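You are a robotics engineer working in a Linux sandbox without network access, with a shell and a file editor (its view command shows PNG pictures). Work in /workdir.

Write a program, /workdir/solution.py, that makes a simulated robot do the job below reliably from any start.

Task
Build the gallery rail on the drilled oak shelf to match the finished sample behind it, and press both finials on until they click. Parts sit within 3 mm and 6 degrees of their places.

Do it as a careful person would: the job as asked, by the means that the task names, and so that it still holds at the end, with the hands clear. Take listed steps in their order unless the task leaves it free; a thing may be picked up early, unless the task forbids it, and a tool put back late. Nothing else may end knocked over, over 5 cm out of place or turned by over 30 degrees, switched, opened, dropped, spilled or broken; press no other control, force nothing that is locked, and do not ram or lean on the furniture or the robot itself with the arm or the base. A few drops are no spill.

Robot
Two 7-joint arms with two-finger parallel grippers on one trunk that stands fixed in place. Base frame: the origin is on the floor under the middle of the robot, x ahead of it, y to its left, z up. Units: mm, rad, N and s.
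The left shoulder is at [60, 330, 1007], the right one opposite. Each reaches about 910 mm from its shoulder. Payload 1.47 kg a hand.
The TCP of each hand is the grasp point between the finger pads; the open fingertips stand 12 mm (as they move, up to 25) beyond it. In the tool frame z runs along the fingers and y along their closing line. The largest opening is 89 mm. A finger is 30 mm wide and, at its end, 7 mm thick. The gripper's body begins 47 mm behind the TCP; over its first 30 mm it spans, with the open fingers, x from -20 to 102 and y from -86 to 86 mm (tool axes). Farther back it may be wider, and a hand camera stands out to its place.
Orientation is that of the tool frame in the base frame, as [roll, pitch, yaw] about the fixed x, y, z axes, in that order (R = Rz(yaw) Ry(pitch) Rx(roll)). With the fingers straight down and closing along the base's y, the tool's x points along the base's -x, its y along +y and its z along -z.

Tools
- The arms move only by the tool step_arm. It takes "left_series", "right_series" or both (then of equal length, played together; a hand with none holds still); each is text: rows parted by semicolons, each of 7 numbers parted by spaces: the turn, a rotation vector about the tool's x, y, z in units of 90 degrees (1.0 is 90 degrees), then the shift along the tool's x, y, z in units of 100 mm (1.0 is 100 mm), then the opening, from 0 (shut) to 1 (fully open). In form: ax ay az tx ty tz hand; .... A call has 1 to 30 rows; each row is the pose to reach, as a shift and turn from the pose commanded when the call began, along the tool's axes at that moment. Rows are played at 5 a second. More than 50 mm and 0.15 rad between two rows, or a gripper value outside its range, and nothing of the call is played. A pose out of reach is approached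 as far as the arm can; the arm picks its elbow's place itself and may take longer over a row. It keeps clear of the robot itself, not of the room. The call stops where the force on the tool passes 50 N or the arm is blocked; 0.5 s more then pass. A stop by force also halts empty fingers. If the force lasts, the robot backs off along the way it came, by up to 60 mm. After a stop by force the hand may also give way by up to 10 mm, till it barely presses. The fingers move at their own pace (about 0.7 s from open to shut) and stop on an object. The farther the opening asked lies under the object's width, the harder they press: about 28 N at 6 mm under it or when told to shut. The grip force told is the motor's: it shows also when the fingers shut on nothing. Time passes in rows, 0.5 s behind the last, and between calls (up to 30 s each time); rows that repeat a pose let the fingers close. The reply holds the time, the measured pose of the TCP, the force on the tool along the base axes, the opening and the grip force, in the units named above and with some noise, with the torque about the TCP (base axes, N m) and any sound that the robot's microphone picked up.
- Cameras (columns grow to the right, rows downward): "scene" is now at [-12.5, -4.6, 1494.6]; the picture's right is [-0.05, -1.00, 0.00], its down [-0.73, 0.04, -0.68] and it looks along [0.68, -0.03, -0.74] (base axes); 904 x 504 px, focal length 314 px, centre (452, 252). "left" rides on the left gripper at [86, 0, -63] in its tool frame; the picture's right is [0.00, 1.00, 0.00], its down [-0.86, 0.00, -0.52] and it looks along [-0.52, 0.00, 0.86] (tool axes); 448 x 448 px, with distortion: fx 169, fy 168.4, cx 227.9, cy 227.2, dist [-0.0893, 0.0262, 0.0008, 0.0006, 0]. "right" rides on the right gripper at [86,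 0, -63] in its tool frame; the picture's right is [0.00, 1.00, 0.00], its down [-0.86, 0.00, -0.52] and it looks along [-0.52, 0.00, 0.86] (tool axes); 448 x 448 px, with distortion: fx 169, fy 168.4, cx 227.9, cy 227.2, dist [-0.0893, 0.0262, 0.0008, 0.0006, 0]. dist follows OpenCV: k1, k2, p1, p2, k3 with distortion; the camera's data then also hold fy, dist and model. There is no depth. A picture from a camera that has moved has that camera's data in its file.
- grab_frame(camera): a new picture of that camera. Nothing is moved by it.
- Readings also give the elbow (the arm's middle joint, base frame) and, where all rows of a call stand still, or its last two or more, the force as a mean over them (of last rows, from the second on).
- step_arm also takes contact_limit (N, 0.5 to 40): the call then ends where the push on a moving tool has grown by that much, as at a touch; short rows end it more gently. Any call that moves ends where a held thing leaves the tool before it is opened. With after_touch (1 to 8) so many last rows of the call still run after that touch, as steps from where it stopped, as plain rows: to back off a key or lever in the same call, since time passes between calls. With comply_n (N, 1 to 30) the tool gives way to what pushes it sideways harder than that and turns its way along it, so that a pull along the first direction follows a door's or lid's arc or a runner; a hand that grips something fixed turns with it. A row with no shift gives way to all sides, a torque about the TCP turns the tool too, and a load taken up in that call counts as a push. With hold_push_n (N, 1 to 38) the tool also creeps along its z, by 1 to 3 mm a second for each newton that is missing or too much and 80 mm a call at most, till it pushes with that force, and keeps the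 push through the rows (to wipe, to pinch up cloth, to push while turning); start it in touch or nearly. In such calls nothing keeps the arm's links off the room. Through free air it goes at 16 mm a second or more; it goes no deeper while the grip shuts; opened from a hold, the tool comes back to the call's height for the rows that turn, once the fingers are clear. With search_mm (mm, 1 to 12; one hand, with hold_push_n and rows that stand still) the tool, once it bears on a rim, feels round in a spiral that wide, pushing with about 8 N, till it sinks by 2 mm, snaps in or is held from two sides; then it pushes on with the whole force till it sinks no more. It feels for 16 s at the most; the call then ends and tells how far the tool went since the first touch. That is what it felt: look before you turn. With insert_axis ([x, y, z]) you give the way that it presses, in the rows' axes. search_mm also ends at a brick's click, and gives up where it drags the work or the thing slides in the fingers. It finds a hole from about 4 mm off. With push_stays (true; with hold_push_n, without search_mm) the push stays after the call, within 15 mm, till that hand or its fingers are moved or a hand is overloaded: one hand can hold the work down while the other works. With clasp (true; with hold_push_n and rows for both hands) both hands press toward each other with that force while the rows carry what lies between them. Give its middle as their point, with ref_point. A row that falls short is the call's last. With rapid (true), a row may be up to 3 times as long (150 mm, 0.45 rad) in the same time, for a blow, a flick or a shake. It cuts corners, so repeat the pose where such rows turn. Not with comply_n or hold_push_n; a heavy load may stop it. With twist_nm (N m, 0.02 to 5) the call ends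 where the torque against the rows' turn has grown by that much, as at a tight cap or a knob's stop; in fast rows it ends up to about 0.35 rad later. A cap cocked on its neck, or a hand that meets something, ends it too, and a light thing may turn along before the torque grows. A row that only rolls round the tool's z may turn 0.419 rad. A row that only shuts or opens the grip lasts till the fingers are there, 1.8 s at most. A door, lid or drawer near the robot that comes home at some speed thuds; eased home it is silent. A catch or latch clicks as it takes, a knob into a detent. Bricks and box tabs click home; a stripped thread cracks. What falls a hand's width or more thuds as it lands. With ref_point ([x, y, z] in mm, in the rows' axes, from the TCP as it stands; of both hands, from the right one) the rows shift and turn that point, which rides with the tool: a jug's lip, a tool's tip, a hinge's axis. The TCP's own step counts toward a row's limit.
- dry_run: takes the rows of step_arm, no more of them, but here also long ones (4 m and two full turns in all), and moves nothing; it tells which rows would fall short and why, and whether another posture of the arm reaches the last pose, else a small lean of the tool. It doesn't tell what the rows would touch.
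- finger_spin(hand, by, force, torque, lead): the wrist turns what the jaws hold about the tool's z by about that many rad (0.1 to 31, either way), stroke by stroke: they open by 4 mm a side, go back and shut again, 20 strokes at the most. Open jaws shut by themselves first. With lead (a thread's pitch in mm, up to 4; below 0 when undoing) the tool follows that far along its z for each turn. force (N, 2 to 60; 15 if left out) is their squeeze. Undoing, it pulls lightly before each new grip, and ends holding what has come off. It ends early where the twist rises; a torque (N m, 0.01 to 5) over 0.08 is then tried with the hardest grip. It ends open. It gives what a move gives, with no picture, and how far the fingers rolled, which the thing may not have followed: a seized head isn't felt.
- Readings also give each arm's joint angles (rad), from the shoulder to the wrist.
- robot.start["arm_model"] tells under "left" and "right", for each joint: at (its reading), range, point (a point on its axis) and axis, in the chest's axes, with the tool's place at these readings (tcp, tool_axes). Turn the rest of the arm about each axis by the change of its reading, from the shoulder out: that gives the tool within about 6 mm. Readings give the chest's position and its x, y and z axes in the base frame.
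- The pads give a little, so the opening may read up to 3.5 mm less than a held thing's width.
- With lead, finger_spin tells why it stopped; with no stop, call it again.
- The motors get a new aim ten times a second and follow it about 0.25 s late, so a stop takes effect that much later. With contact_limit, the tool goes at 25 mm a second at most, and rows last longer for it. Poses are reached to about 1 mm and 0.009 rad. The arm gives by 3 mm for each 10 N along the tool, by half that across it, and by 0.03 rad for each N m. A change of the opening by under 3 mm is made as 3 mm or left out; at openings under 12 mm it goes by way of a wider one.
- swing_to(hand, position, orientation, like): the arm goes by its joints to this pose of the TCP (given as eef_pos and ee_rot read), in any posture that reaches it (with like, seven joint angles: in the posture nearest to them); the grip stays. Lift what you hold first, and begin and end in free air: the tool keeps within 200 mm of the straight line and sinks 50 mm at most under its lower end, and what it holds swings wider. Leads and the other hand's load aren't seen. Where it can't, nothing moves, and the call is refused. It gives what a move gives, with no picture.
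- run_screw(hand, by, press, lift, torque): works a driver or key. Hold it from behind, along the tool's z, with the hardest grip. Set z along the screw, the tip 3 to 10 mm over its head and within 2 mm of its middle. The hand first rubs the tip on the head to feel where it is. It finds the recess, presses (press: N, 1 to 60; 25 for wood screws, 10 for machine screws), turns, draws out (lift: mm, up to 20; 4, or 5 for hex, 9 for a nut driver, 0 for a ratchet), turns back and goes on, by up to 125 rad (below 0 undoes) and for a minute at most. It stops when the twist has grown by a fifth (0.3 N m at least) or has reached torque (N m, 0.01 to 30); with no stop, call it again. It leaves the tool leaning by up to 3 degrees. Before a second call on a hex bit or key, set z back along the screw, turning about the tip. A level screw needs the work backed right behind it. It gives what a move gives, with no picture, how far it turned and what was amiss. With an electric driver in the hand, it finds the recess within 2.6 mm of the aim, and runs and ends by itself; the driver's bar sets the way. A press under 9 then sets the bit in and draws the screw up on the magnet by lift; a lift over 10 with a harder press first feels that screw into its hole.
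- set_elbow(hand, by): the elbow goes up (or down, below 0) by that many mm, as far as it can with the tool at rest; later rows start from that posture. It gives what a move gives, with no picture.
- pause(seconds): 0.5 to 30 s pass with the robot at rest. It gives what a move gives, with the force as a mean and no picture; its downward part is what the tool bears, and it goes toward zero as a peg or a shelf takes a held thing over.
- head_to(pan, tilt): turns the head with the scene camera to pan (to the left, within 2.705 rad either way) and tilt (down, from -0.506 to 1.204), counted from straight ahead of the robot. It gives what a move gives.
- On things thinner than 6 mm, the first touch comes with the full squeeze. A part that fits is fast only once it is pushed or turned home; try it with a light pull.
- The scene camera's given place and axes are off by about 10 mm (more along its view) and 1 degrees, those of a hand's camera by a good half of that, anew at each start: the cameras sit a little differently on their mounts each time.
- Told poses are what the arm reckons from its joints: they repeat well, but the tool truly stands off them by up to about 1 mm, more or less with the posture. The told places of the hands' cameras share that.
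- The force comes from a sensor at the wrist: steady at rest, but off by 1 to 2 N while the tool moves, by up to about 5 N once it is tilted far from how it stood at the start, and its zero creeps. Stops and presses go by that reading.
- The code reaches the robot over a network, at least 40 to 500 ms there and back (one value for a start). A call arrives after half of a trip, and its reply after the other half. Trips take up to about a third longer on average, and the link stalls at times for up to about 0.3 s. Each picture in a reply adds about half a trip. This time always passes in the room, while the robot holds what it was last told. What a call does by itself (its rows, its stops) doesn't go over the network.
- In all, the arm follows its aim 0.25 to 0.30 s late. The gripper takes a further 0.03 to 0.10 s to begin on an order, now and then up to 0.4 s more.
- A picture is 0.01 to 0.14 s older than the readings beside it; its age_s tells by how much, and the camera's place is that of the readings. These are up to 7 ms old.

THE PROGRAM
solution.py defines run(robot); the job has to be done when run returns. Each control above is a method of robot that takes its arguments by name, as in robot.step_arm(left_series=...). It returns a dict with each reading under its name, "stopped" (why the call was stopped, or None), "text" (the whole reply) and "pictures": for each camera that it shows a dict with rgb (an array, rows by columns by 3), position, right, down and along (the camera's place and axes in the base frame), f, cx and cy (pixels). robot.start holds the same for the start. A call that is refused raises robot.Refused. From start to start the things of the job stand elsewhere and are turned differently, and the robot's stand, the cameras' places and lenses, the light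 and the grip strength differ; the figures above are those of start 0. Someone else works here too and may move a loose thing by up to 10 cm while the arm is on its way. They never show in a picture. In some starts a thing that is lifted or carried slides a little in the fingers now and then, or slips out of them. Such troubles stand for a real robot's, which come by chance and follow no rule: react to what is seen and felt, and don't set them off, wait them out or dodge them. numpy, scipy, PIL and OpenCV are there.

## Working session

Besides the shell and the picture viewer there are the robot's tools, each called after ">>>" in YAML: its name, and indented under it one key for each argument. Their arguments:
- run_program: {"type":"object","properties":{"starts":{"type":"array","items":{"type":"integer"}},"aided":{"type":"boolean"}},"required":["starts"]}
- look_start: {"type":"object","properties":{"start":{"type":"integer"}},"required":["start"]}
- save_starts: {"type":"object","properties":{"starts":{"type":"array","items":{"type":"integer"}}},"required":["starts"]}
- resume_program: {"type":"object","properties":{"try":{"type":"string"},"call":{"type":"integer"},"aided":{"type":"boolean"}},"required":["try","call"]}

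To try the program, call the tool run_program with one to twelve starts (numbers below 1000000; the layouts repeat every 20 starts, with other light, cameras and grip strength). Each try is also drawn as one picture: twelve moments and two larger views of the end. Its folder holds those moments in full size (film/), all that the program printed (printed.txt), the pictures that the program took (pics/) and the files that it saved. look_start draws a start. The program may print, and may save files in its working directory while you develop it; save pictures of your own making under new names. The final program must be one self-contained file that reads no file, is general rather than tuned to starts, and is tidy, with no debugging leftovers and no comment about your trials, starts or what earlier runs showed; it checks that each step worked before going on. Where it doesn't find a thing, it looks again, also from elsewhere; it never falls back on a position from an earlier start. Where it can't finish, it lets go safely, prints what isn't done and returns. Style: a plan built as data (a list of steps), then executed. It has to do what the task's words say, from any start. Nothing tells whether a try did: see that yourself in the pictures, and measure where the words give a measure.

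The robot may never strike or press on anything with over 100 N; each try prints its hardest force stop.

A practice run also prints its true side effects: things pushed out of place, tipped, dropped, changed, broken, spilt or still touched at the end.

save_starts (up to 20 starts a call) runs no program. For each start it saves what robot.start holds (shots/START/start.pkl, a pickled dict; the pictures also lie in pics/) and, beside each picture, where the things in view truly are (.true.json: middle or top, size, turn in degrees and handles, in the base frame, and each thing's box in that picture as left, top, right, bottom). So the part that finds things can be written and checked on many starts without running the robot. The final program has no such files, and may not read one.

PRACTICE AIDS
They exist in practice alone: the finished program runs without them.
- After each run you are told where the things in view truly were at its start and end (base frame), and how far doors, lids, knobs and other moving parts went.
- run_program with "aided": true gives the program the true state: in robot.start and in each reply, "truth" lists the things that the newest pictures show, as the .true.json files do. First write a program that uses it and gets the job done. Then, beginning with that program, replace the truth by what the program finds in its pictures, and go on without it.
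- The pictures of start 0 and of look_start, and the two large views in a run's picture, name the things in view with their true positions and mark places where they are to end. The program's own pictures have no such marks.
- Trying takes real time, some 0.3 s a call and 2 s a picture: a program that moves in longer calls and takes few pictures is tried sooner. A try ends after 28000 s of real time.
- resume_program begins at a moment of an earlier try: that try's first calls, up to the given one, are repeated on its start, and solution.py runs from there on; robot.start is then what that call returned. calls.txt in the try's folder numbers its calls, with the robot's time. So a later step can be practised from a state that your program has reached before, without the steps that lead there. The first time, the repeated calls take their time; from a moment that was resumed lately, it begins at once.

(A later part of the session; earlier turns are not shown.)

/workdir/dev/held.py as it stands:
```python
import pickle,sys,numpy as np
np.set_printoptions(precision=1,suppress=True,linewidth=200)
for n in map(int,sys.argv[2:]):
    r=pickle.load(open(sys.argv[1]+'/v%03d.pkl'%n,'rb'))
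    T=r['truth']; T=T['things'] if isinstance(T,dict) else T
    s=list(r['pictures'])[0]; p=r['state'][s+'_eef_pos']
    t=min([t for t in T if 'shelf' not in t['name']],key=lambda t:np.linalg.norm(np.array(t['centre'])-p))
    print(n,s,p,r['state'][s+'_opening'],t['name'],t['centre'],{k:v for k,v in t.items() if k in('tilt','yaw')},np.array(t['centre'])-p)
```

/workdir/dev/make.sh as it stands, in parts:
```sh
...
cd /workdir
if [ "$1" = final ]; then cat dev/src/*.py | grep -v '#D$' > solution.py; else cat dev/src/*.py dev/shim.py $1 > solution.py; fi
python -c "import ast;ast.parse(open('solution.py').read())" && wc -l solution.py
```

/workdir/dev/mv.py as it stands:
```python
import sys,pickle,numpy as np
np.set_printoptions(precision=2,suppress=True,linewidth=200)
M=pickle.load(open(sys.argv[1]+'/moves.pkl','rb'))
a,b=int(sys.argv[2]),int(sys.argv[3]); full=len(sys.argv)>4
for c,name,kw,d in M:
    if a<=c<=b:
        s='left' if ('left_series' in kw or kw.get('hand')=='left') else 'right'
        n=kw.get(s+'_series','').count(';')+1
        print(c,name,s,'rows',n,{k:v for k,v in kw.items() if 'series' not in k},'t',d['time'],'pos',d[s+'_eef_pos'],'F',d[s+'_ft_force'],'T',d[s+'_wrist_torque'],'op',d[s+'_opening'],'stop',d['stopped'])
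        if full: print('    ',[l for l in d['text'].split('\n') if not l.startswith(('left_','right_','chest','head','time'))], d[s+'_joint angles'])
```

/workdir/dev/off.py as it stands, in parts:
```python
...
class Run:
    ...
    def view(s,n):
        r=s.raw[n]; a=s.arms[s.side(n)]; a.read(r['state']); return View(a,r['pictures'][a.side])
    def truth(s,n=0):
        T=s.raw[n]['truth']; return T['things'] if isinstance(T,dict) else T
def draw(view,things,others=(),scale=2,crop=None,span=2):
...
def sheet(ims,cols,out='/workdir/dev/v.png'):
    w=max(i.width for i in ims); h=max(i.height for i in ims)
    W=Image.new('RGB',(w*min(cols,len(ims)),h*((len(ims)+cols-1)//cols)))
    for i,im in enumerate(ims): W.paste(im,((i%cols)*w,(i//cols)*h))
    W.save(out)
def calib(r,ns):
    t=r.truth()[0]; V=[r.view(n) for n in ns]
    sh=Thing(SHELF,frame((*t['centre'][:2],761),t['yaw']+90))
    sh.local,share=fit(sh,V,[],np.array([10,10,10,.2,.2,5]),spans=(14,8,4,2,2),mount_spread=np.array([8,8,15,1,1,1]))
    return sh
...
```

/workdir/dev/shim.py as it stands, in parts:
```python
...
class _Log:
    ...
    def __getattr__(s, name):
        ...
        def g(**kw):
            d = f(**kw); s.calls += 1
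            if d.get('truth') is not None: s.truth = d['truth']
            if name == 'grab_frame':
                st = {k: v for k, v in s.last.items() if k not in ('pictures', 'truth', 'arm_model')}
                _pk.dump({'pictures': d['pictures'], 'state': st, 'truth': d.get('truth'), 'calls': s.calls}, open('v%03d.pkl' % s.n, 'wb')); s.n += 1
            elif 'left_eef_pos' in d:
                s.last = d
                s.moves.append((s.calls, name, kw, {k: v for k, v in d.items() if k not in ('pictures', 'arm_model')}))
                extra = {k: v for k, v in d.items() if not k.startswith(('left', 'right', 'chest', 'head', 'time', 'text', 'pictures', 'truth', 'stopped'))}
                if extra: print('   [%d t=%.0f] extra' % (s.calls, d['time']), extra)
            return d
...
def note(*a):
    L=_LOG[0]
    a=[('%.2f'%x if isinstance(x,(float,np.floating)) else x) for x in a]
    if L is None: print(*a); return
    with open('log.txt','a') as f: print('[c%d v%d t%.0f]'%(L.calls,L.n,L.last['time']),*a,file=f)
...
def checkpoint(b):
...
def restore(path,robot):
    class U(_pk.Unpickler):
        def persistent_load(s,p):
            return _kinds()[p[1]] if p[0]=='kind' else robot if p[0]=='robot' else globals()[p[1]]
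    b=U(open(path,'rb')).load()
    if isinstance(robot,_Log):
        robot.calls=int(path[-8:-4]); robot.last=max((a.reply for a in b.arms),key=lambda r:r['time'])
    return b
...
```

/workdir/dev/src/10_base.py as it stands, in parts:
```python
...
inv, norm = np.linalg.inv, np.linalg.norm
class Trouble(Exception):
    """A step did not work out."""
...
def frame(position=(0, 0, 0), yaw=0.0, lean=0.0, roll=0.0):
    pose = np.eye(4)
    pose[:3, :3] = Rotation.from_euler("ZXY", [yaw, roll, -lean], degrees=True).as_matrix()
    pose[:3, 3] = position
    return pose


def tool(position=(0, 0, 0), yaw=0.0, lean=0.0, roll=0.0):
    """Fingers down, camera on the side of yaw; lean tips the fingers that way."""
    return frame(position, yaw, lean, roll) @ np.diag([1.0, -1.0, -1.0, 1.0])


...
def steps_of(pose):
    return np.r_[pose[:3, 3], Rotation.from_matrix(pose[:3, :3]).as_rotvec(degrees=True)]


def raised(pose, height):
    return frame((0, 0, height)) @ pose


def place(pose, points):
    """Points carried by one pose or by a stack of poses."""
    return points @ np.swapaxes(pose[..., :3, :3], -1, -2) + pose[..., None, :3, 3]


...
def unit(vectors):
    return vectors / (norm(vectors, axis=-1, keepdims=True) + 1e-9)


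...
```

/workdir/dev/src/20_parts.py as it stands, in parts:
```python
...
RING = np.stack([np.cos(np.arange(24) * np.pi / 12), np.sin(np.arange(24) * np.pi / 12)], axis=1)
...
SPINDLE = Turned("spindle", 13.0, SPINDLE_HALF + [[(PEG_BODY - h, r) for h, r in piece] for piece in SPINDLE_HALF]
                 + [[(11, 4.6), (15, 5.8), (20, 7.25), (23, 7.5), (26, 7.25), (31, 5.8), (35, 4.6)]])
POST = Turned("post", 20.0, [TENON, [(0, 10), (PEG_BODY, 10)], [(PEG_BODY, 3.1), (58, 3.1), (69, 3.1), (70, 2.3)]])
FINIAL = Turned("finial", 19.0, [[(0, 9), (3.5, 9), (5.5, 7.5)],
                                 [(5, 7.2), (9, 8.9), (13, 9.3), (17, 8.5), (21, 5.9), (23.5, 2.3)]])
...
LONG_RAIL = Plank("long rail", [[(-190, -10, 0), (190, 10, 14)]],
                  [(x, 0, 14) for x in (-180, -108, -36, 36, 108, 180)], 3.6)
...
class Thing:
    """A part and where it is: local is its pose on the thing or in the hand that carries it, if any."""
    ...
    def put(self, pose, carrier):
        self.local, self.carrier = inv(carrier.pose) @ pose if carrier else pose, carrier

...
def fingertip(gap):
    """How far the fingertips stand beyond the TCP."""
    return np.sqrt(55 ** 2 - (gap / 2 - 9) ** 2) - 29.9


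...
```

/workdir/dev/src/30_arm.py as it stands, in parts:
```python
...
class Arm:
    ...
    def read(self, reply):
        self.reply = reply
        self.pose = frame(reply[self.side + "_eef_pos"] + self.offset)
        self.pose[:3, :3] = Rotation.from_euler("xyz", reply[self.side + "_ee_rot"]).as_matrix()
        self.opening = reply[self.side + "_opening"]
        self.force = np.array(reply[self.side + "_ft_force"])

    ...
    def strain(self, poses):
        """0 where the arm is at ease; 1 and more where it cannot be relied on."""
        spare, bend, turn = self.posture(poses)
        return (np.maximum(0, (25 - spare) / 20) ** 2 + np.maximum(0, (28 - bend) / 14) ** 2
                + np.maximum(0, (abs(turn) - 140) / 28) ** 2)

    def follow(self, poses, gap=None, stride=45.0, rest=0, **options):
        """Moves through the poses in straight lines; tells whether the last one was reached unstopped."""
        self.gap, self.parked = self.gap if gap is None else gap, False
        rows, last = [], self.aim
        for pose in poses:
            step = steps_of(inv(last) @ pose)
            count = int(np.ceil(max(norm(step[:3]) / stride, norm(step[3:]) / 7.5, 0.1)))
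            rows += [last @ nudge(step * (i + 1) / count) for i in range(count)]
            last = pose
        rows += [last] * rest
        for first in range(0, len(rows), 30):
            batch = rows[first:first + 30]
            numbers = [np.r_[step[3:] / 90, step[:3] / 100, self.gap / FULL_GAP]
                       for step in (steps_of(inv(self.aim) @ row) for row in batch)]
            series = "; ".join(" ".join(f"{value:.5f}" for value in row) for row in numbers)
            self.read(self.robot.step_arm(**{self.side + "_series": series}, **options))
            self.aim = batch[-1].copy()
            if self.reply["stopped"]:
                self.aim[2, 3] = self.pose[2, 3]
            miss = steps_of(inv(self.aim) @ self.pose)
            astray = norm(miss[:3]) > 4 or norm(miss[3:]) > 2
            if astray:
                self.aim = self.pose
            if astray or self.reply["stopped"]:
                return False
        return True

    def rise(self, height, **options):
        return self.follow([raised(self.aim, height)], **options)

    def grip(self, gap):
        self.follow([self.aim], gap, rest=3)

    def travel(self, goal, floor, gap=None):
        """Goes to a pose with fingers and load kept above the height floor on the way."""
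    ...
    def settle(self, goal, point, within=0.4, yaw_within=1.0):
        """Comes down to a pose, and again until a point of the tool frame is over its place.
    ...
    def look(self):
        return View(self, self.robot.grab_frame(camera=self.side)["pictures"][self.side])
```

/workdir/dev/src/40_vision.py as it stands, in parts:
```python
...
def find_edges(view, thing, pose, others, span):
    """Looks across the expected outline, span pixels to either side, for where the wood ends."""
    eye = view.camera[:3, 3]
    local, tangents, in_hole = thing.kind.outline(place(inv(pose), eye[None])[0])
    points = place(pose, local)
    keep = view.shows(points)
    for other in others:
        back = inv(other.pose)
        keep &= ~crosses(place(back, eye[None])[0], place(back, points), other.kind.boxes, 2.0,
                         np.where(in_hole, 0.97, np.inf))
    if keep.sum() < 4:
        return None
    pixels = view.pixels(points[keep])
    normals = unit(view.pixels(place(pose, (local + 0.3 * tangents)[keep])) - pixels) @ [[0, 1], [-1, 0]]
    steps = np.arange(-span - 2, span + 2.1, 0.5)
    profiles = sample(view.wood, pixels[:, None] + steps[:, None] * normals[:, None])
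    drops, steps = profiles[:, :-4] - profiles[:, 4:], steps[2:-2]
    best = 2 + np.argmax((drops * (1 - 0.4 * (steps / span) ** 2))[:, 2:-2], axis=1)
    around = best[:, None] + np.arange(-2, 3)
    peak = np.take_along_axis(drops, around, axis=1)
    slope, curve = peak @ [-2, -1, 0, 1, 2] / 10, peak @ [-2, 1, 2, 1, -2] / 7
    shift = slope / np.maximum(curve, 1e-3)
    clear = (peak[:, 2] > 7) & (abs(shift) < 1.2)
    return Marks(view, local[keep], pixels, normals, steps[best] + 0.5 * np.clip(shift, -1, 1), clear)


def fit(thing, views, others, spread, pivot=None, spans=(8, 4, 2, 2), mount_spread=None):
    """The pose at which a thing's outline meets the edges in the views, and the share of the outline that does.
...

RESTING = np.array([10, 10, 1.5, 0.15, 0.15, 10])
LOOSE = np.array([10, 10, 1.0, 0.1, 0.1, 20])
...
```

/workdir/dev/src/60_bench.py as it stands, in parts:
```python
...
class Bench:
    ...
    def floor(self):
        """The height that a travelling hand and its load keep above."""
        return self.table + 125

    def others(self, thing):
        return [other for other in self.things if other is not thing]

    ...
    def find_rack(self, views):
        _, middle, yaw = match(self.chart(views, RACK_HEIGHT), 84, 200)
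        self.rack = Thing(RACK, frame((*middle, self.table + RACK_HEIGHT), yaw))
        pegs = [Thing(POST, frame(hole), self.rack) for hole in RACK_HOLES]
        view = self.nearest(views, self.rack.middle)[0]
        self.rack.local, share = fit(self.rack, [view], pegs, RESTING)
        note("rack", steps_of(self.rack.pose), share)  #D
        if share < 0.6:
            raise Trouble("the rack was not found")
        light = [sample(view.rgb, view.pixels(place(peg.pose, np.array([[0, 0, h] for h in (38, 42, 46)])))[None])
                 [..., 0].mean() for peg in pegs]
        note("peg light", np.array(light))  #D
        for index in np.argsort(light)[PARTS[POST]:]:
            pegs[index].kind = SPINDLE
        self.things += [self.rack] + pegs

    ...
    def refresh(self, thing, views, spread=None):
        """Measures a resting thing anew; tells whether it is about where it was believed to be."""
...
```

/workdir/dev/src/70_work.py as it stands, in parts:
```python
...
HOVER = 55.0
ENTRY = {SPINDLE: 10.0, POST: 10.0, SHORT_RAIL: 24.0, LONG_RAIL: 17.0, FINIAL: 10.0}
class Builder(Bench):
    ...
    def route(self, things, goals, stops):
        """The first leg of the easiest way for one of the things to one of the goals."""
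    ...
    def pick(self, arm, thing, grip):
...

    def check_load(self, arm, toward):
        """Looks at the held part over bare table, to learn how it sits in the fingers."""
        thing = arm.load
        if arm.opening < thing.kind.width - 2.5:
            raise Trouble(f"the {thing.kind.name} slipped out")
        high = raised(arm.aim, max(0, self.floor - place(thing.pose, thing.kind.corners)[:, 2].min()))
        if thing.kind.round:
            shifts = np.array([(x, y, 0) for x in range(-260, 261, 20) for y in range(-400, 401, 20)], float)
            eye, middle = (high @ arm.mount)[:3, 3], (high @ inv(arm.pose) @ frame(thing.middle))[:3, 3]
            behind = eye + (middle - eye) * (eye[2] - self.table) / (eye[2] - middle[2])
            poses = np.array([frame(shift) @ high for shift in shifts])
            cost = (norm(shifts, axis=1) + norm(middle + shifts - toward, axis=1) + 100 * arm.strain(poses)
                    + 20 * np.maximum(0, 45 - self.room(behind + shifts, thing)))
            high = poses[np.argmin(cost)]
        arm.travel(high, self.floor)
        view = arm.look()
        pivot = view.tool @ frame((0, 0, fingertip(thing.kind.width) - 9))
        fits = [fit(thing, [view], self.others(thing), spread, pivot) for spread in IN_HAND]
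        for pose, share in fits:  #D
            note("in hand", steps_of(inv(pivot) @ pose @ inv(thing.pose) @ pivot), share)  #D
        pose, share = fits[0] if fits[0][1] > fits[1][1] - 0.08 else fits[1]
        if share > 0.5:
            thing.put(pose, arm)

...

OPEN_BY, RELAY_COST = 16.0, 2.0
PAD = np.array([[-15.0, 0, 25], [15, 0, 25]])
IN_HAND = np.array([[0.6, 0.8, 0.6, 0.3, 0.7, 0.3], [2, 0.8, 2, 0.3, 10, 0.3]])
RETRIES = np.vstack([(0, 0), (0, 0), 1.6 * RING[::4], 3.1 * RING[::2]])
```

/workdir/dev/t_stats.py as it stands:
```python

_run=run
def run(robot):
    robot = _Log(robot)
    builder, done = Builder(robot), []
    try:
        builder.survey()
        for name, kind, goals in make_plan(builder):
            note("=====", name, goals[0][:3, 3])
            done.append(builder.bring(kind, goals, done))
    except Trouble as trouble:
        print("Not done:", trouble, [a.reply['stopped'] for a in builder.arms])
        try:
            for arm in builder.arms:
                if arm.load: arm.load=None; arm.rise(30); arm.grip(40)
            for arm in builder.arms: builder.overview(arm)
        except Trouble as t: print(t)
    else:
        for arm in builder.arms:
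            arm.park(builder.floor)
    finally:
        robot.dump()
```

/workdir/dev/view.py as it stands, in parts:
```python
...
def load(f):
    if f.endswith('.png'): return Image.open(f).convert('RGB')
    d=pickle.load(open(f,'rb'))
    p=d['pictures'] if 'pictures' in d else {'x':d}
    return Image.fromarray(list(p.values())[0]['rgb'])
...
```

```bash
cd /workdir; cat runs/014_start0/log.txt
```

```text
[c5 v0 t308] offset 0 1.60 at [0.  1.5 2.8]
[c6 v0 t310]     [-0.1  1.5  1.8] [0.2 0.1 0.1]
[c7 v0 t311]     [0.1 1.4 1.1] [ 0.1 -0.1  0. ]
[c8 v0 t312]     [0.  1.6 0.1] [ 0.3  0.1 -0.1]
[c9 v0 t314]     [ 0.1  1.3 -0.3] [ 0.5 -0.8  1.5]
[c10 v0 t315]     [ 0.3  1.2 -0.6] [-0.1 -1.5  2.9]
[c11 v0 t317]     [ 0.5  1.  -1. ] [-0.8 -1.4  3.8]
[c12 v0 t318]     [ 0.2  0.8 -1.2] [-1.  -1.5  4.3]
[c13 v1 t318] turned spindle [805.0, 171.0, 793.0] tilt 1 rel [  8.   -1.  -33.8] shelf [745.0, -10.0, 751.0]
[c15 v2 t320] turned spindle [805.0, 172.0, 799.0] tilt 1 rel [  8.   -0.9 -33.6] shelf [745.0, -10.0, 751.0]
[c19 v2 t324] offset 0 -1.60 at [ 0.1 -1.5  3.5]
[c20 v2 t325]     [-0.2 -1.8  2. ] [-0.1  0.   0.1]
[c21 v2 t326]     [ 0.  -1.5  1.4] [0.  0.  0.3]
[c22 v2 t327]     [-0.1 -1.6  0.2] [0.1 0.  0.1]
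[c23 v2 t329]     [ 0.1 -1.7  0. ] [ 0.1 -0.1  2.5]
[c24 v2 t331]     [ 0.1 -1.7  0. ] [-0.8  0.4  3.7]
[c25 v2 t332]     [ 0.4 -1.9 -0.1] [-1.   0.1  4.3]
[c26 v3 t332] turned spindle [806.0, 168.0, 794.0] tilt 1 rel [  8.8  -1.3 -33.9] shelf [745.0, -10.0, 751.0]
[c28 v4 t334] turned spindle [806.0, 168.0, 800.0] tilt 1 rel [  8.5  -1.6 -33.8] shelf [745.0, -10.0, 751.0]
[c37 v4 t343] offset 1.80 0 at [1.7 0.  4.2]
[c38 v4 t344]     [ 1.8 -0.1  2.9] [0.  0.  0.1]
[c39 v4 t345]     [ 1.6 -0.3  2. ] [0.2 0.2 0.1]
[c40 v4 t346]     [ 1.8 -0.3  0.7] [0.2 0.1 0.2]
[c41 v4 t347]     [ 1.8 -0.1 -0.1] [ 0.2 -0.1  0.2]
[c42 v4 t349]     [ 1.8 -0.2 -0.1] [0.1 0.1 2. ]
[c43 v4 t350]     [ 1.8 -0.2 -0.1] [-0.3  0.3  3.3]
[c44 v4 t351]     [ 2.  -0.3 -0.1] [-1.   0.3  4.4]
[c45 v5 t351] turned spindle [807.0, 170.0, 794.0] tilt 1 rel [  8.2  -0.9 -33.9] shelf [745.0, -10.0, 751.0]
[c47 v6 t352] turned spindle [807.0, 171.0, 800.0] tilt 1 rel [  8.4  -1.  -33.8] shelf [745.0, -10.0, 751.0]
[c53 v6 t358] offset -1.80 0 at [-1.8 -0.2  4.5]
[c54 v6 t359]     [-2.  -0.1  3.4] [-0.2  0.  -0.1]
[c55 v6 t361]     [-1.9 -0.3  2.3] [0.  0.2 0.1]
[c56 v6 t362]     [-1.8 -0.2  1.1] [0.  0.1 0. ]
[c57 v6 t363]     [-2.  -0.4  0.1] [ 0.2  0.1 -0.5]
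[c58 v6 t365]     [-1.6 -0.2 -0.9] [0.4 0.2 0.9]
[c59 v6 t366]     [-1.4 -0.3 -1.2] [0.9 0.  1.5]
[c60 v6 t368]     [-1.2  0.1 -2.2] [-0.6  0.1 -0.1]
[c61 v6 t370]     [-1.  -0.4 -3.6] [ 0.1 -0.1 -0.2]
[c62 v6 t371]     [-1.6 -0.2 -4.5] [ 0.   0.2 -0.3]
[c63 v7 t371] turned spindle [804.0, 170.0, 790.0] tilt 2 rel [  8.8  -1.  -33.5] shelf [745.0, -10.0, 751.0]
[c65 v8 t372] turned spindle [805.0, 170.0, 800.0] tilt 2 rel [  8.6  -1.1 -34. ] shelf [745.0, -10.0, 751.0]
[c76 v8 t383] offset 0 2.40 at [0.1 2.3 4.3]
[c77 v8 t384]     [0.2 2.1 3.2] [ 0.  -0.1 -0.1]
[c78 v8 t386]     [-0.1  2.   2.3] [ 0.1 -0.2  0.1]
[c79 v8 t387]     [-0.2  2.   1.2] [ 0.1  0.1 -0.1]
[c80 v8 t388]     [-0.1  2.   1.3] [ 0.1  0.  -0.1]
[c81 v8 t389]     [-0.3  2.2  0.2] [-0.1 -0.1  0. ]
[c82 v8 t390]     [ 0.   2.5 -0.2] [-0.3 -0.2  1.7]
[c83 v8 t392]     [ 0.1  2.5 -0.2] [-0.8 -0.4  3.2]
[c84 v8 t393]     [ 0.5  2.5 -0.2] [-0.9  0.   4.4]
[c85 v9 t393] turned spindle [806.0, 172.0, 794.0] tilt 2 rel [  8.7  -1.7 -33.8] shelf [745.0, -10.0, 751.0]
[c87 v10 t394] turned spindle [806.0, 173.0, 797.0] tilt 2 rel [  8.9  -0.7 -33.8] shelf [745.0, -10.0, 751.0]
[c90 v10 t397] offset 0 0 at [0.2 0.1 1.2]
[c91 v10 t398]     [ 0.5 -0.1  0.1] [-0.2  0.   0. ]
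[c92 v10 t400]     [-1.  -0.1 -2.4] [-0.1 -0.1 -0.3]
[c93 v10 t401]     [ 0.  -0.2 -2.8] [ 0.2 -0.4 -0.2]
[c94 v10 t402]     [-0.1  0.  -3.9] [ 0.1 -0.3 -0.2]
[c95 v10 t404]     [-0.1  0.  -5.2] [ 0.4 -0.3 -0.3]
[c96 v10 t405]     [-0.1 -0.3 -6. ] [ 0.3 -0.2 -0.2]
[c97 v10 t406]     [-0.1 -0.1 -7. ] [ 0.2 -0.2 -0.1]
[c98 v10 t408]     [-0.1 -0.1 -6.9] [ 0.5 -0.1 -0.1]
[c99 v10 t409]     [ 0.   0.  -7.9] [ 0.1 -0.1 -0.1]
[c100 v11 t409] turned spindle [805.0, 170.0, 786.0] tilt 1 rel [  8.2  -1.2 -34.1] shelf [745.0, -10.0, 751.0]
[c102 v12 t410] turned spindle [805.0, 170.0, 797.0] tilt 1 rel [  8.6  -0.9 -34.4] shelf [745.0, -10.0, 751.0]
```

```bash
cd /workdir; cat > dev/o6.py <<'E'
exec(open('/workdir/dev/off.py').read())
ims=[]
for d,n in (('runs/012_start0',35),('runs/012_start4',35)):
    r=Run(d); sh=calib(r,[1,2,3,4,5]); print(steps_of(sh.pose))
    v=r.view(n)
    T=r.truth(n); others=[Thing(SPINDLE if 'spindle' in t['name'] else POST,frame((*t['centre'][:2],t['centre'][2]-(23 if 'spindle' in t['name'] else 30)))) for t in T if 'spindle' in t['name'] or 'post' in t['name']]
    p,s=fit(sh,[v],others,RESTING); print(steps_of(inv(sh.pose)@p),s)
    ims.append(draw(v,[sh],others,scale=4,crop=(190,150,448,380)))
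sheet(ims,2)
E
python dev/o6.py
```

```text
[745.22 -10.06 761.52   0.01   0.06  -0.11]
[-0.76  0.41 -0.76  0.01  0.03 -0.1 ] 0.7983626564088986
[744.59 -58.65 760.31   0.12   0.14   0.11]
[-2.17  0.53 -3.22  0.12 -0.   -0.59] 0.9300518165763153
```

View /workdir/dev/v.png

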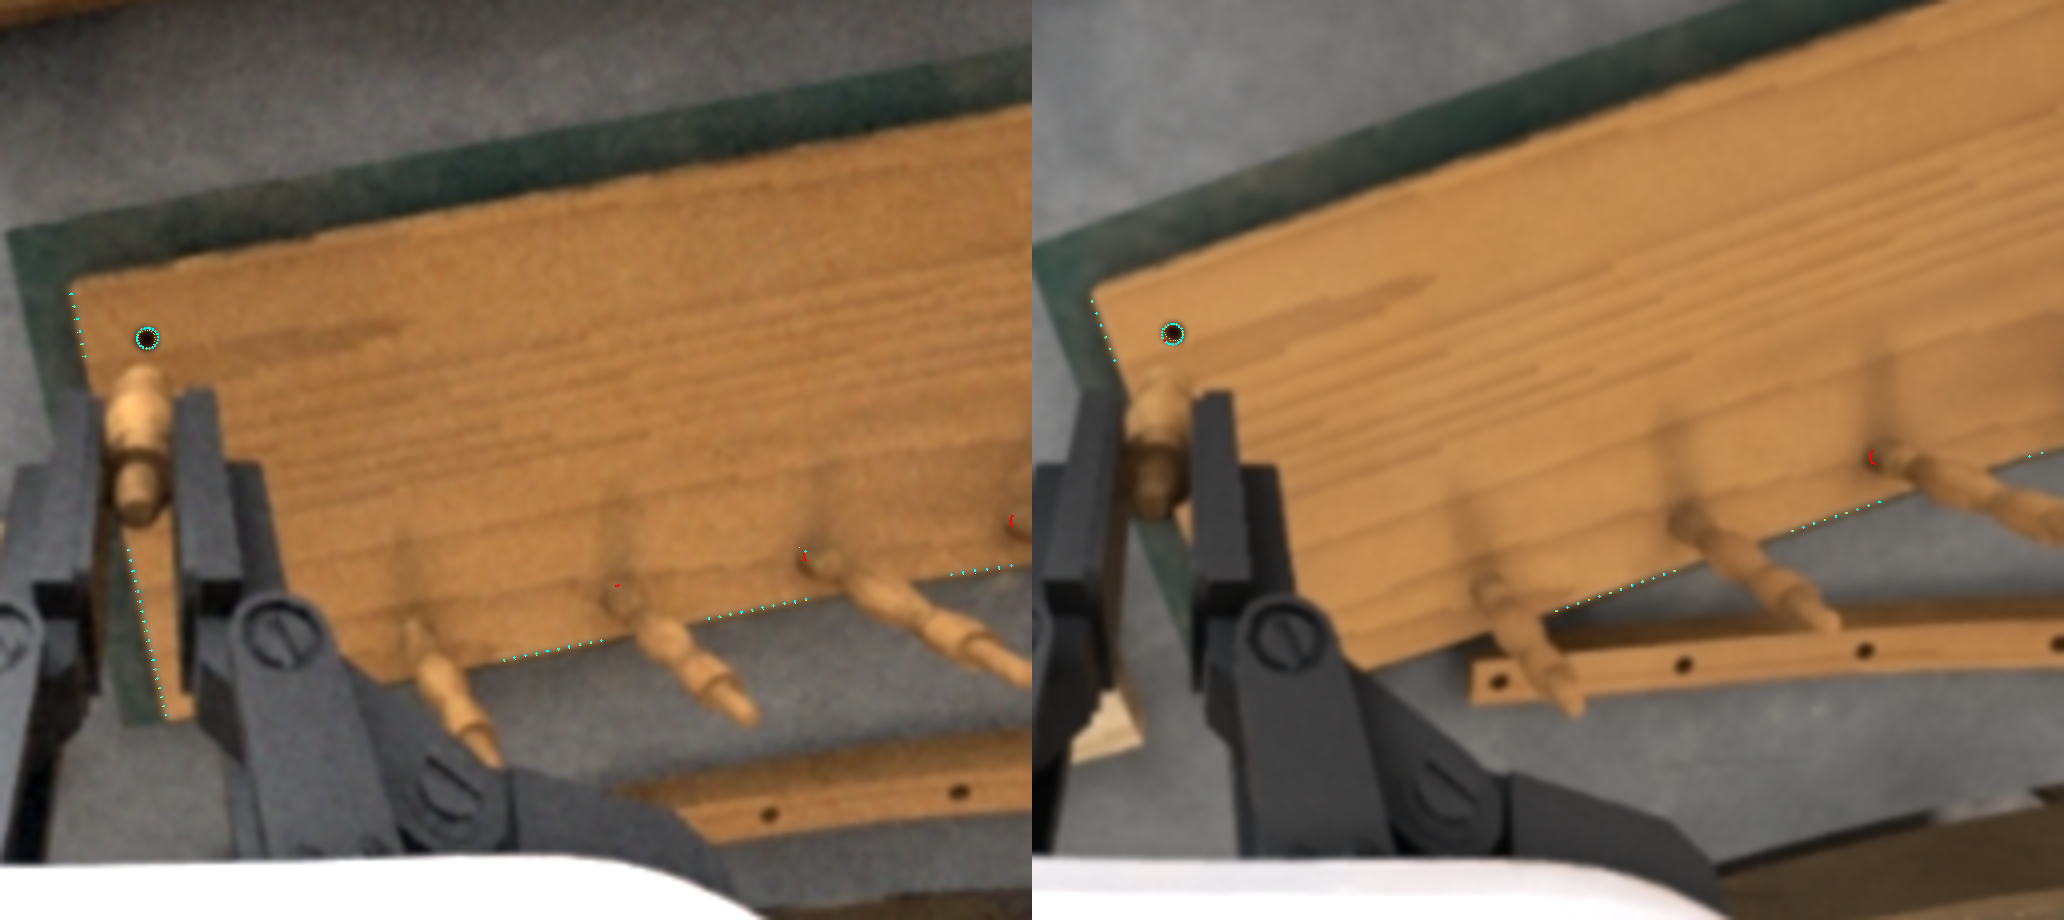

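```bash
cd /workdir
python - <<'E'
p='dev/src/70_work.py'; s=open(p).read()
a=s.index("    def check_load"); b=s.index("OPEN_BY, RELAY_COST")
new='''    def check_load(self, arm, goal):
        """Looks at the held part against bare table near its goal, to learn how it sits in the fingers."""
        thing = arm.load
        above = raised(goal.pose, self.floor - place(goal.pose, thing.kind.corners)[:, 2].min())
        high = above @ inv(thing.local)
        eye, points = (high @ arm.mount)[:3, 3], place(above, thing.kind.skin[::7])
        behind = eye + (points - eye) * (eye[2] - self.table) / (eye[2] - points[:, 2:])
        shifts = np.array([(x, y, 0) for x in range(-300, 101, 12) for y in range(-240, 241, 12)], float)
        poses = np.tile(high, (len(shifts), 1, 1))
        poses[:, :3, 3] += shifts
        room = self.room((behind + shifts[:, None]).reshape(-1, 3), thing).reshape(len(shifts), -1)
        cost = norm(shifts, axis=1) + 100 * arm.strain(poses) + 25 * np.maximum(0, 16 - room).mean(axis=1)
        arm.travel(poses[np.argmin(cost)], self.floor)
        view = arm.look()
        pivot = frame(place(thing.pose, thing.kind.hold(place(inv(thing.local), PAD).mean(axis=0)))[0])
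        pivot[:3, :3] = view.tool[:3, :3]
        fits = [fit(thing, [view], self.others(thing), spread, pivot) for spread in IN_HAND]
        for pose, share in fits:  #D
            note("in hand", steps_of(inv(pivot) @ pose @ inv(thing.pose) @ pivot), share, "at", shifts[np.argmin(cost)])  #D
        pose, share = fits[0] if fits[0][1] > fits[1][1] - 0.15 else fits[1]
        if share > 0.5:
            thing.put(pose, arm)

    # ------------------------------------------------------------ putting

    def sink(self, arm, depth):
        """Lowers the load gently by up to depth, going where a chamfer pushes it, until it bears squarely."""
        arm.follow([arm.aim], rest=2)
        bottom, zero, tries, lowest = arm.pose[2, 3] - depth, arm.force, 0, np.inf
        while tries < 3 and not arm.rise(bottom - arm.aim[2, 3], stride=1, contact_limit=2):
            arm.rise(-2, rest=2)
            push = arm.force - zero
            note("   sink", arm.pose[2, 3] - bottom - depth, push, arm.reply[arm.side + "_wrist_torque"])  #D
            tries, lowest = tries + 1 if arm.pose[2, 3] > lowest - 0.5 else 0, min(lowest, arm.pose[2, 3])
            if norm(push[:2]) > max(0.6, 0.33 * push[2]):
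                arm.follow([frame((*unit(push[:2]), 1)) @ arm.aim])
            elif push[2] > 1.2:
                return

    def put_down(self, arm, goal, entry):
        """Lowers the load onto its place; entry is the height above it at which pins and holes first meet."""
        thing = arm.load
        for attempt, shift in enumerate(RETRIES):
            if attempt % 4 == 0:
                self.check_load(arm, goal)
                arm.travel(raised(goal.pose @ inv(thing.local), HOVER), self.floor)
                if goal.carrier and not self.refresh(goal.carrier, [arm.look()]):
                    raise Trouble("the shelf is not where it was")
                if thing.kind in (SPINDLE, POST):
                    aside = 8 * unit((goal.carrier.middle - goal.middle) * [1, 1, 0])
                    arm.follow([frame(aside + (0, 0, entry + 10)) @ goal.pose @ inv(thing.local)])
                    self.sink(arm, 16)
                    note("flat at", thing.pose[2, 3] - goal.pose[2, 3])  #D
                    thing.put(raised(thing.pose, goal.pose[2, 3] + entry - thing.pose[2, 3]), arm)
                    arm.rise(6)
            key = place(thing.local, np.array([[0, 0, thing.kind.foot]]))[0]
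            pose = frame((*shift, 0)) @ goal.pose @ inv(thing.local)
            arm.settle(raised(pose, entry + 4), key, 0.4 if entry else 2, 0.15 if thing.kind is LONG_RAIL else 0.4)
            before = steps_of(inv(goal.pose) @ thing.pose)  #D
            self.sink(arm, entry + 9)
            height = thing.pose[2, 3] - goal.pose[2, 3]
            note("put", np.array(shift), "from", before, "to", steps_of(inv(goal.pose) @ thing.pose), arm.opening)  #D
            if height < (7 if thing.kind is FINIAL else 4):
                return
            arm.rise(entry + 6 - height)
        raise Trouble(f"the {thing.kind.name} would not go onto its place")

    def let_go(self, arm, spot):
        thing, arm.load = arm.load, None
        thing.local, thing.carrier = spot.local, spot.carrier
        arm.aim[2, 3] = arm.pose[2, 3]
        arm.grip(thing.kind.width + OPEN_BY)
        arm.rise(45)

    def bring(self, kind, goals, done):
        """Brings a part of a kind that is not yet done to one of the goal poses on the shelf."""
        goals = [Thing(kind, goal, self.shelf) for goal in goals]
        things = [thing for thing in self.things if thing.kind is kind and thing not in done]
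        for _ in range(3):
            leg = self.route(things, goals, self.stops)
            final = leg.leave in goals
            self.pick(leg.arm, leg.thing, leg.take)
            self.put_down(leg.arm, leg.goal, ENTRY[kind] if final or kind in (SPINDLE, POST) else 0.0)
            if final and kind is FINIAL:
                self.press(leg.arm, leg.goal)
            self.let_go(leg.arm, leg.goal)
            things = [leg.thing]
            if final:
                return leg.thing
        raise Trouble(f"the {kind.name} did not reach its place")

    def press(self, arm, goal):
        for limit in (10, 20, 30, 40):
            arm.rise(-25, stride=1.5, contact_limit=limit)
            note("press", limit, arm.load.pose[2, 3] - goal.pose[2, 3], arm.force, arm.opening, arm.reply.get("heard"))  #D
            if "click" in arm.reply.get("heard", ""):
                break


'''
s=s[:a]+new+s[b:]
s=s.replace("RETRIES = np.vstack([(0, 0), (0, 0), 1.6 * RING[::4], 3.1 * RING[::2]])","RETRIES = np.vstack([(0, 0), 2 * RING[::8], (0, 0), 2 * RING[4::8], 3.6 * RING[::3]])")
s=s.replace("[2, 0.8, 2, 0.3, 10, 0.3]","[2, 0.8, 2, 0.3, 8, 0.3]")
s=s.replace("frame(place(thing.pose, thing.kind.hold(place(inv(thing.local), PAD).mean(axis=0)))[0])\n        pivot[:3, :3] = view.tool[:3, :3]","view.tool @ frame((0, 0, fingertip(thing.kind.width) - 9))")
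open(p,'w').write(s)
p='dev/src/40_vision.py'; s=open(p).read()
s=s.replace("RESTING = np.array([10, 10, 1.5, 0.15, 0.15, 10])","RESTING = np.array([10, 10, 0.05, 0.01, 0.01, 10])")
s=s.replace("np.where(in_hole, 0.97, np.inf))","np.where(in_hole, 1.0 if other.kind.round else 0.97, np.inf))")
open(p,'w').write(s)
p='dev/src/60_bench.py'; s=open(p).read()
s=s.replace("return self.table + 125","return max([self.table + 90] + [place(thing.pose, thing.kind.corners)[:, 2].max() for thing in self.things\n                                        if not isinstance(thing.carrier, Arm)]) + 14")
s=s.replace("self.rack.local, share = fit(self.rack, [view], pegs, RESTING)","self.rack.local, share = fit(self.rack, [view], pegs, LOOSE)")
open(p,'w').write(s)
p='dev/src/30_arm.py'; s=open(p).read()
s=s.replace("""            self.aim = batch[-1].copy()
            if self.reply["stopped"]:""","""            self.aim = batch[-1].copy()
            if self.load and self.opening < 0.6 * self.load.kind.width:
                self.aim = self.pose
                raise Trouble(f"the {self.load.kind.name} slipped out of the fingers")
            if self.reply["stopped"]:""")
s=s.replace("astray = norm(miss[:3]) > 4 or norm(miss[3:]) > 2","astray = norm(miss[:3]) > 6 or norm(miss[3:]) > 2")
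open(p,'w').write(s)
p='dev/t_stats.py'; s=open(p).read()
s=s.replace('''            note("=====", name, goals[0][:3, 3])''','''            note("=====", name, goals[0][:3, 3]); builder.done=done; checkpoint(builder)''')
open(p,'w').write(s)
p='dev/shim.py'; s=open(p).read()
s=s.replace("if extra: print('   [%d t=%.0f] extra' % (s.calls, d['time']), extra)","if extra: note('   extra', extra)\n                if d['stopped'] and 'as much as was asked' not in d['stopped']: note('   STOP', d['stopped'][:90])")
open(p,'w').write(s)
E
dev/make.sh dev/t_stats.py
```

```text
1110 solution.py
```

>>> run_program:
  starts: [0,3]
  aided: true

```text
start 0: the program ran to its end; ended at 810 s after 533 calls; force stops 0; side effects: none; picture: runs/015_start0/film.png
truly, at the start (base frame, mm): drilled oak shelf middle [745.0, -10.0, 751.0], turned -90.0 degrees; turned spindle middle [676.0, 371.0, 781.0], turned -90.0 degrees; turned spindle middle [676.0, 335.0, 781.0], turned -90.0 degrees; turned spindle middle [676.0, 299.0, 781.0], turned -90.0 degrees; turned spindle middle [676.0, 263.0, 781.0], turned -90.0 degrees; turned spindle middle [724.0, 371.0, 781.0], turned -90.0 degrees; turned spindle middle [724.0, 335.0, 781.0], turned -90.0 degrees; turned spindle middle [724.0, 299.0, 781.0], turned -90.0 degrees; turned spindle middle [724.0, 263.0, 781.0], turned -90.0 degrees; dark corner post middle [676.0, 407.0, 788.0], turned -90.0 degrees; short top rail middle [755.0, -305.0, 747.0], turned -81.0 degrees; dark corner post middle [724.0, 407.0, 788.0], turned -90.0 degrees; short top rail middle [716.0, -395.0, 747.0], turned -108.0 degrees; long top rail middle [561.0, -3.0, 747.0], turned -90.0 degrees; dark finial middle [597.0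, -241.0, 752.0], turned -67.0 degrees; dark finial middle [640.0, -312.0, 752.0], turned -112.0 degrees
truly, at the end (base frame, mm): drilled oak shelf middle [745.0, -10.0, 751.0], turned -90.0 degrees; turned spindle middle [683.0, 26.0, 784.0], turned -121.0 degrees; turned spindle middle [683.0, -46.0, 784.0], turned -167.0 degrees; turned spindle middle [683.0, -118.0, 784.0], turned -176.0 degrees; turned spindle middle [745.0, 170.0, 784.0], turned -164.0 degrees; turned spindle middle [805.0, 170.0, 784.0], turned -146.0 degrees; turned spindle middle [683.0, 98.0, 784.0], turned -165.0 degrees; turned spindle middle [745.0, -190.0, 784.0], turned 165.0 degrees; dark corner post middle [683.0, -190.0, 791.0], turned -76.0 degrees; short top rail middle [745.0, -190.0, 814.0], turned -90.0 degrees; dark corner post middle [683.0, 170.0, 791.0], turned -107.0 degrees; short top rail middle [745.0, 170.0, 814.0], turned -90.0 degrees; long top rail middle [683.0, -10.0, 814.0], turned -90.0 degrees; dark finial middle [683.0, 170.0, 835.0], turned -55.0 degrees; dark finial middle [683.0, -190.0, 835.0], turned -96.0 degrees

start 3: the program ran to its end; ended at 872 s after 536 calls; force stops 1, the hardest at 52 N; side effects: none; picture: runs/015_start3/film.png
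truly, at the start (base frame, mm): drilled oak shelf middle [729.0, -3.0, 751.0], turned 99.0 degrees; turned spindle middle [676.0, 421.0, 781.0], turned -90.0 degrees; turned spindle middle [676.0, 385.0, 781.0], turned -90.0 degrees; turned spindle middle [676.0, 349.0, 781.0], turned -90.0 degrees; turned spindle middle [676.0, 313.0, 781.0], turned -90.0 degrees; turned spindle middle [724.0, 421.0, 781.0], turned -90.0 degrees; turned spindle middle [724.0, 385.0, 781.0], turned -90.0 degrees; turned spindle middle [724.0, 349.0, 781.0], turned -90.0 degrees; turned spindle middle [724.0, 313.0, 781.0], turned -90.0 degrees; dark corner post middle [676.0, 457.0, 788.0], turned -90.0 degrees; short top rail middle [739.0, -263.0, 747.0], turned -91.0 degrees; dark corner post middle [724.0, 457.0, 788.0], turned -90.0 degrees; short top rail middle [763.0, -344.0, 747.0], turned -60.0 degrees; long top rail middle [551.0, -8.0, 747.0], turned -100.0 degrees; dark finial middle [556.0, -226.0, 752.0], turned -85.0 degrees; dark finial middle [554.0, -267.0, 752.0], turned -83.0 degrees
truly, at the end (base frame, mm): drilled oak shelf middle [729.0, -3.0, 751.0], turned 99.0 degrees; turned spindle middle [643.0, 166.0, 784.0], turned -113.0 degrees; turned spindle middle [775.0, 113.0, 784.0], turned -155.0 degrees; turned spindle middle [786.0, 42.0, 784.0], turned -159.0 degrees; turned spindle middle [695.0, -190.0, 784.0], turned 170.0 degrees; turned spindle middle [702.0, 175.0, 784.0], turned -112.0 degrees; turned spindle middle [797.0, -29.0, 784.0], turned 174.0 degrees; turned spindle middle [807.0, -100.0, 784.0], turned 144.0 degrees; turned spindle middle [757.0, -180.0, 784.0], turned -157.0 degrees; dark corner post middle [819.0, -171.0, 791.0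], turned 168.0 degrees; short top rail middle [759.0, -178.0, 819.0], turned 96.0 degrees; dark corner post middle [763.0, 184.0, 791.0], turned 177.0 degrees; short top rail middle [702.0, 175.0, 814.0], turned 99.0 degrees; long top rail middle [792.0, 7.0, 814.0], turned -81.0 degrees; dark finial middle [763.0, 184.0, 835.0], turned -55.0 degrees; dark finial middle [821.0, -171.0, 834.0], turned -12.0 degrees
```

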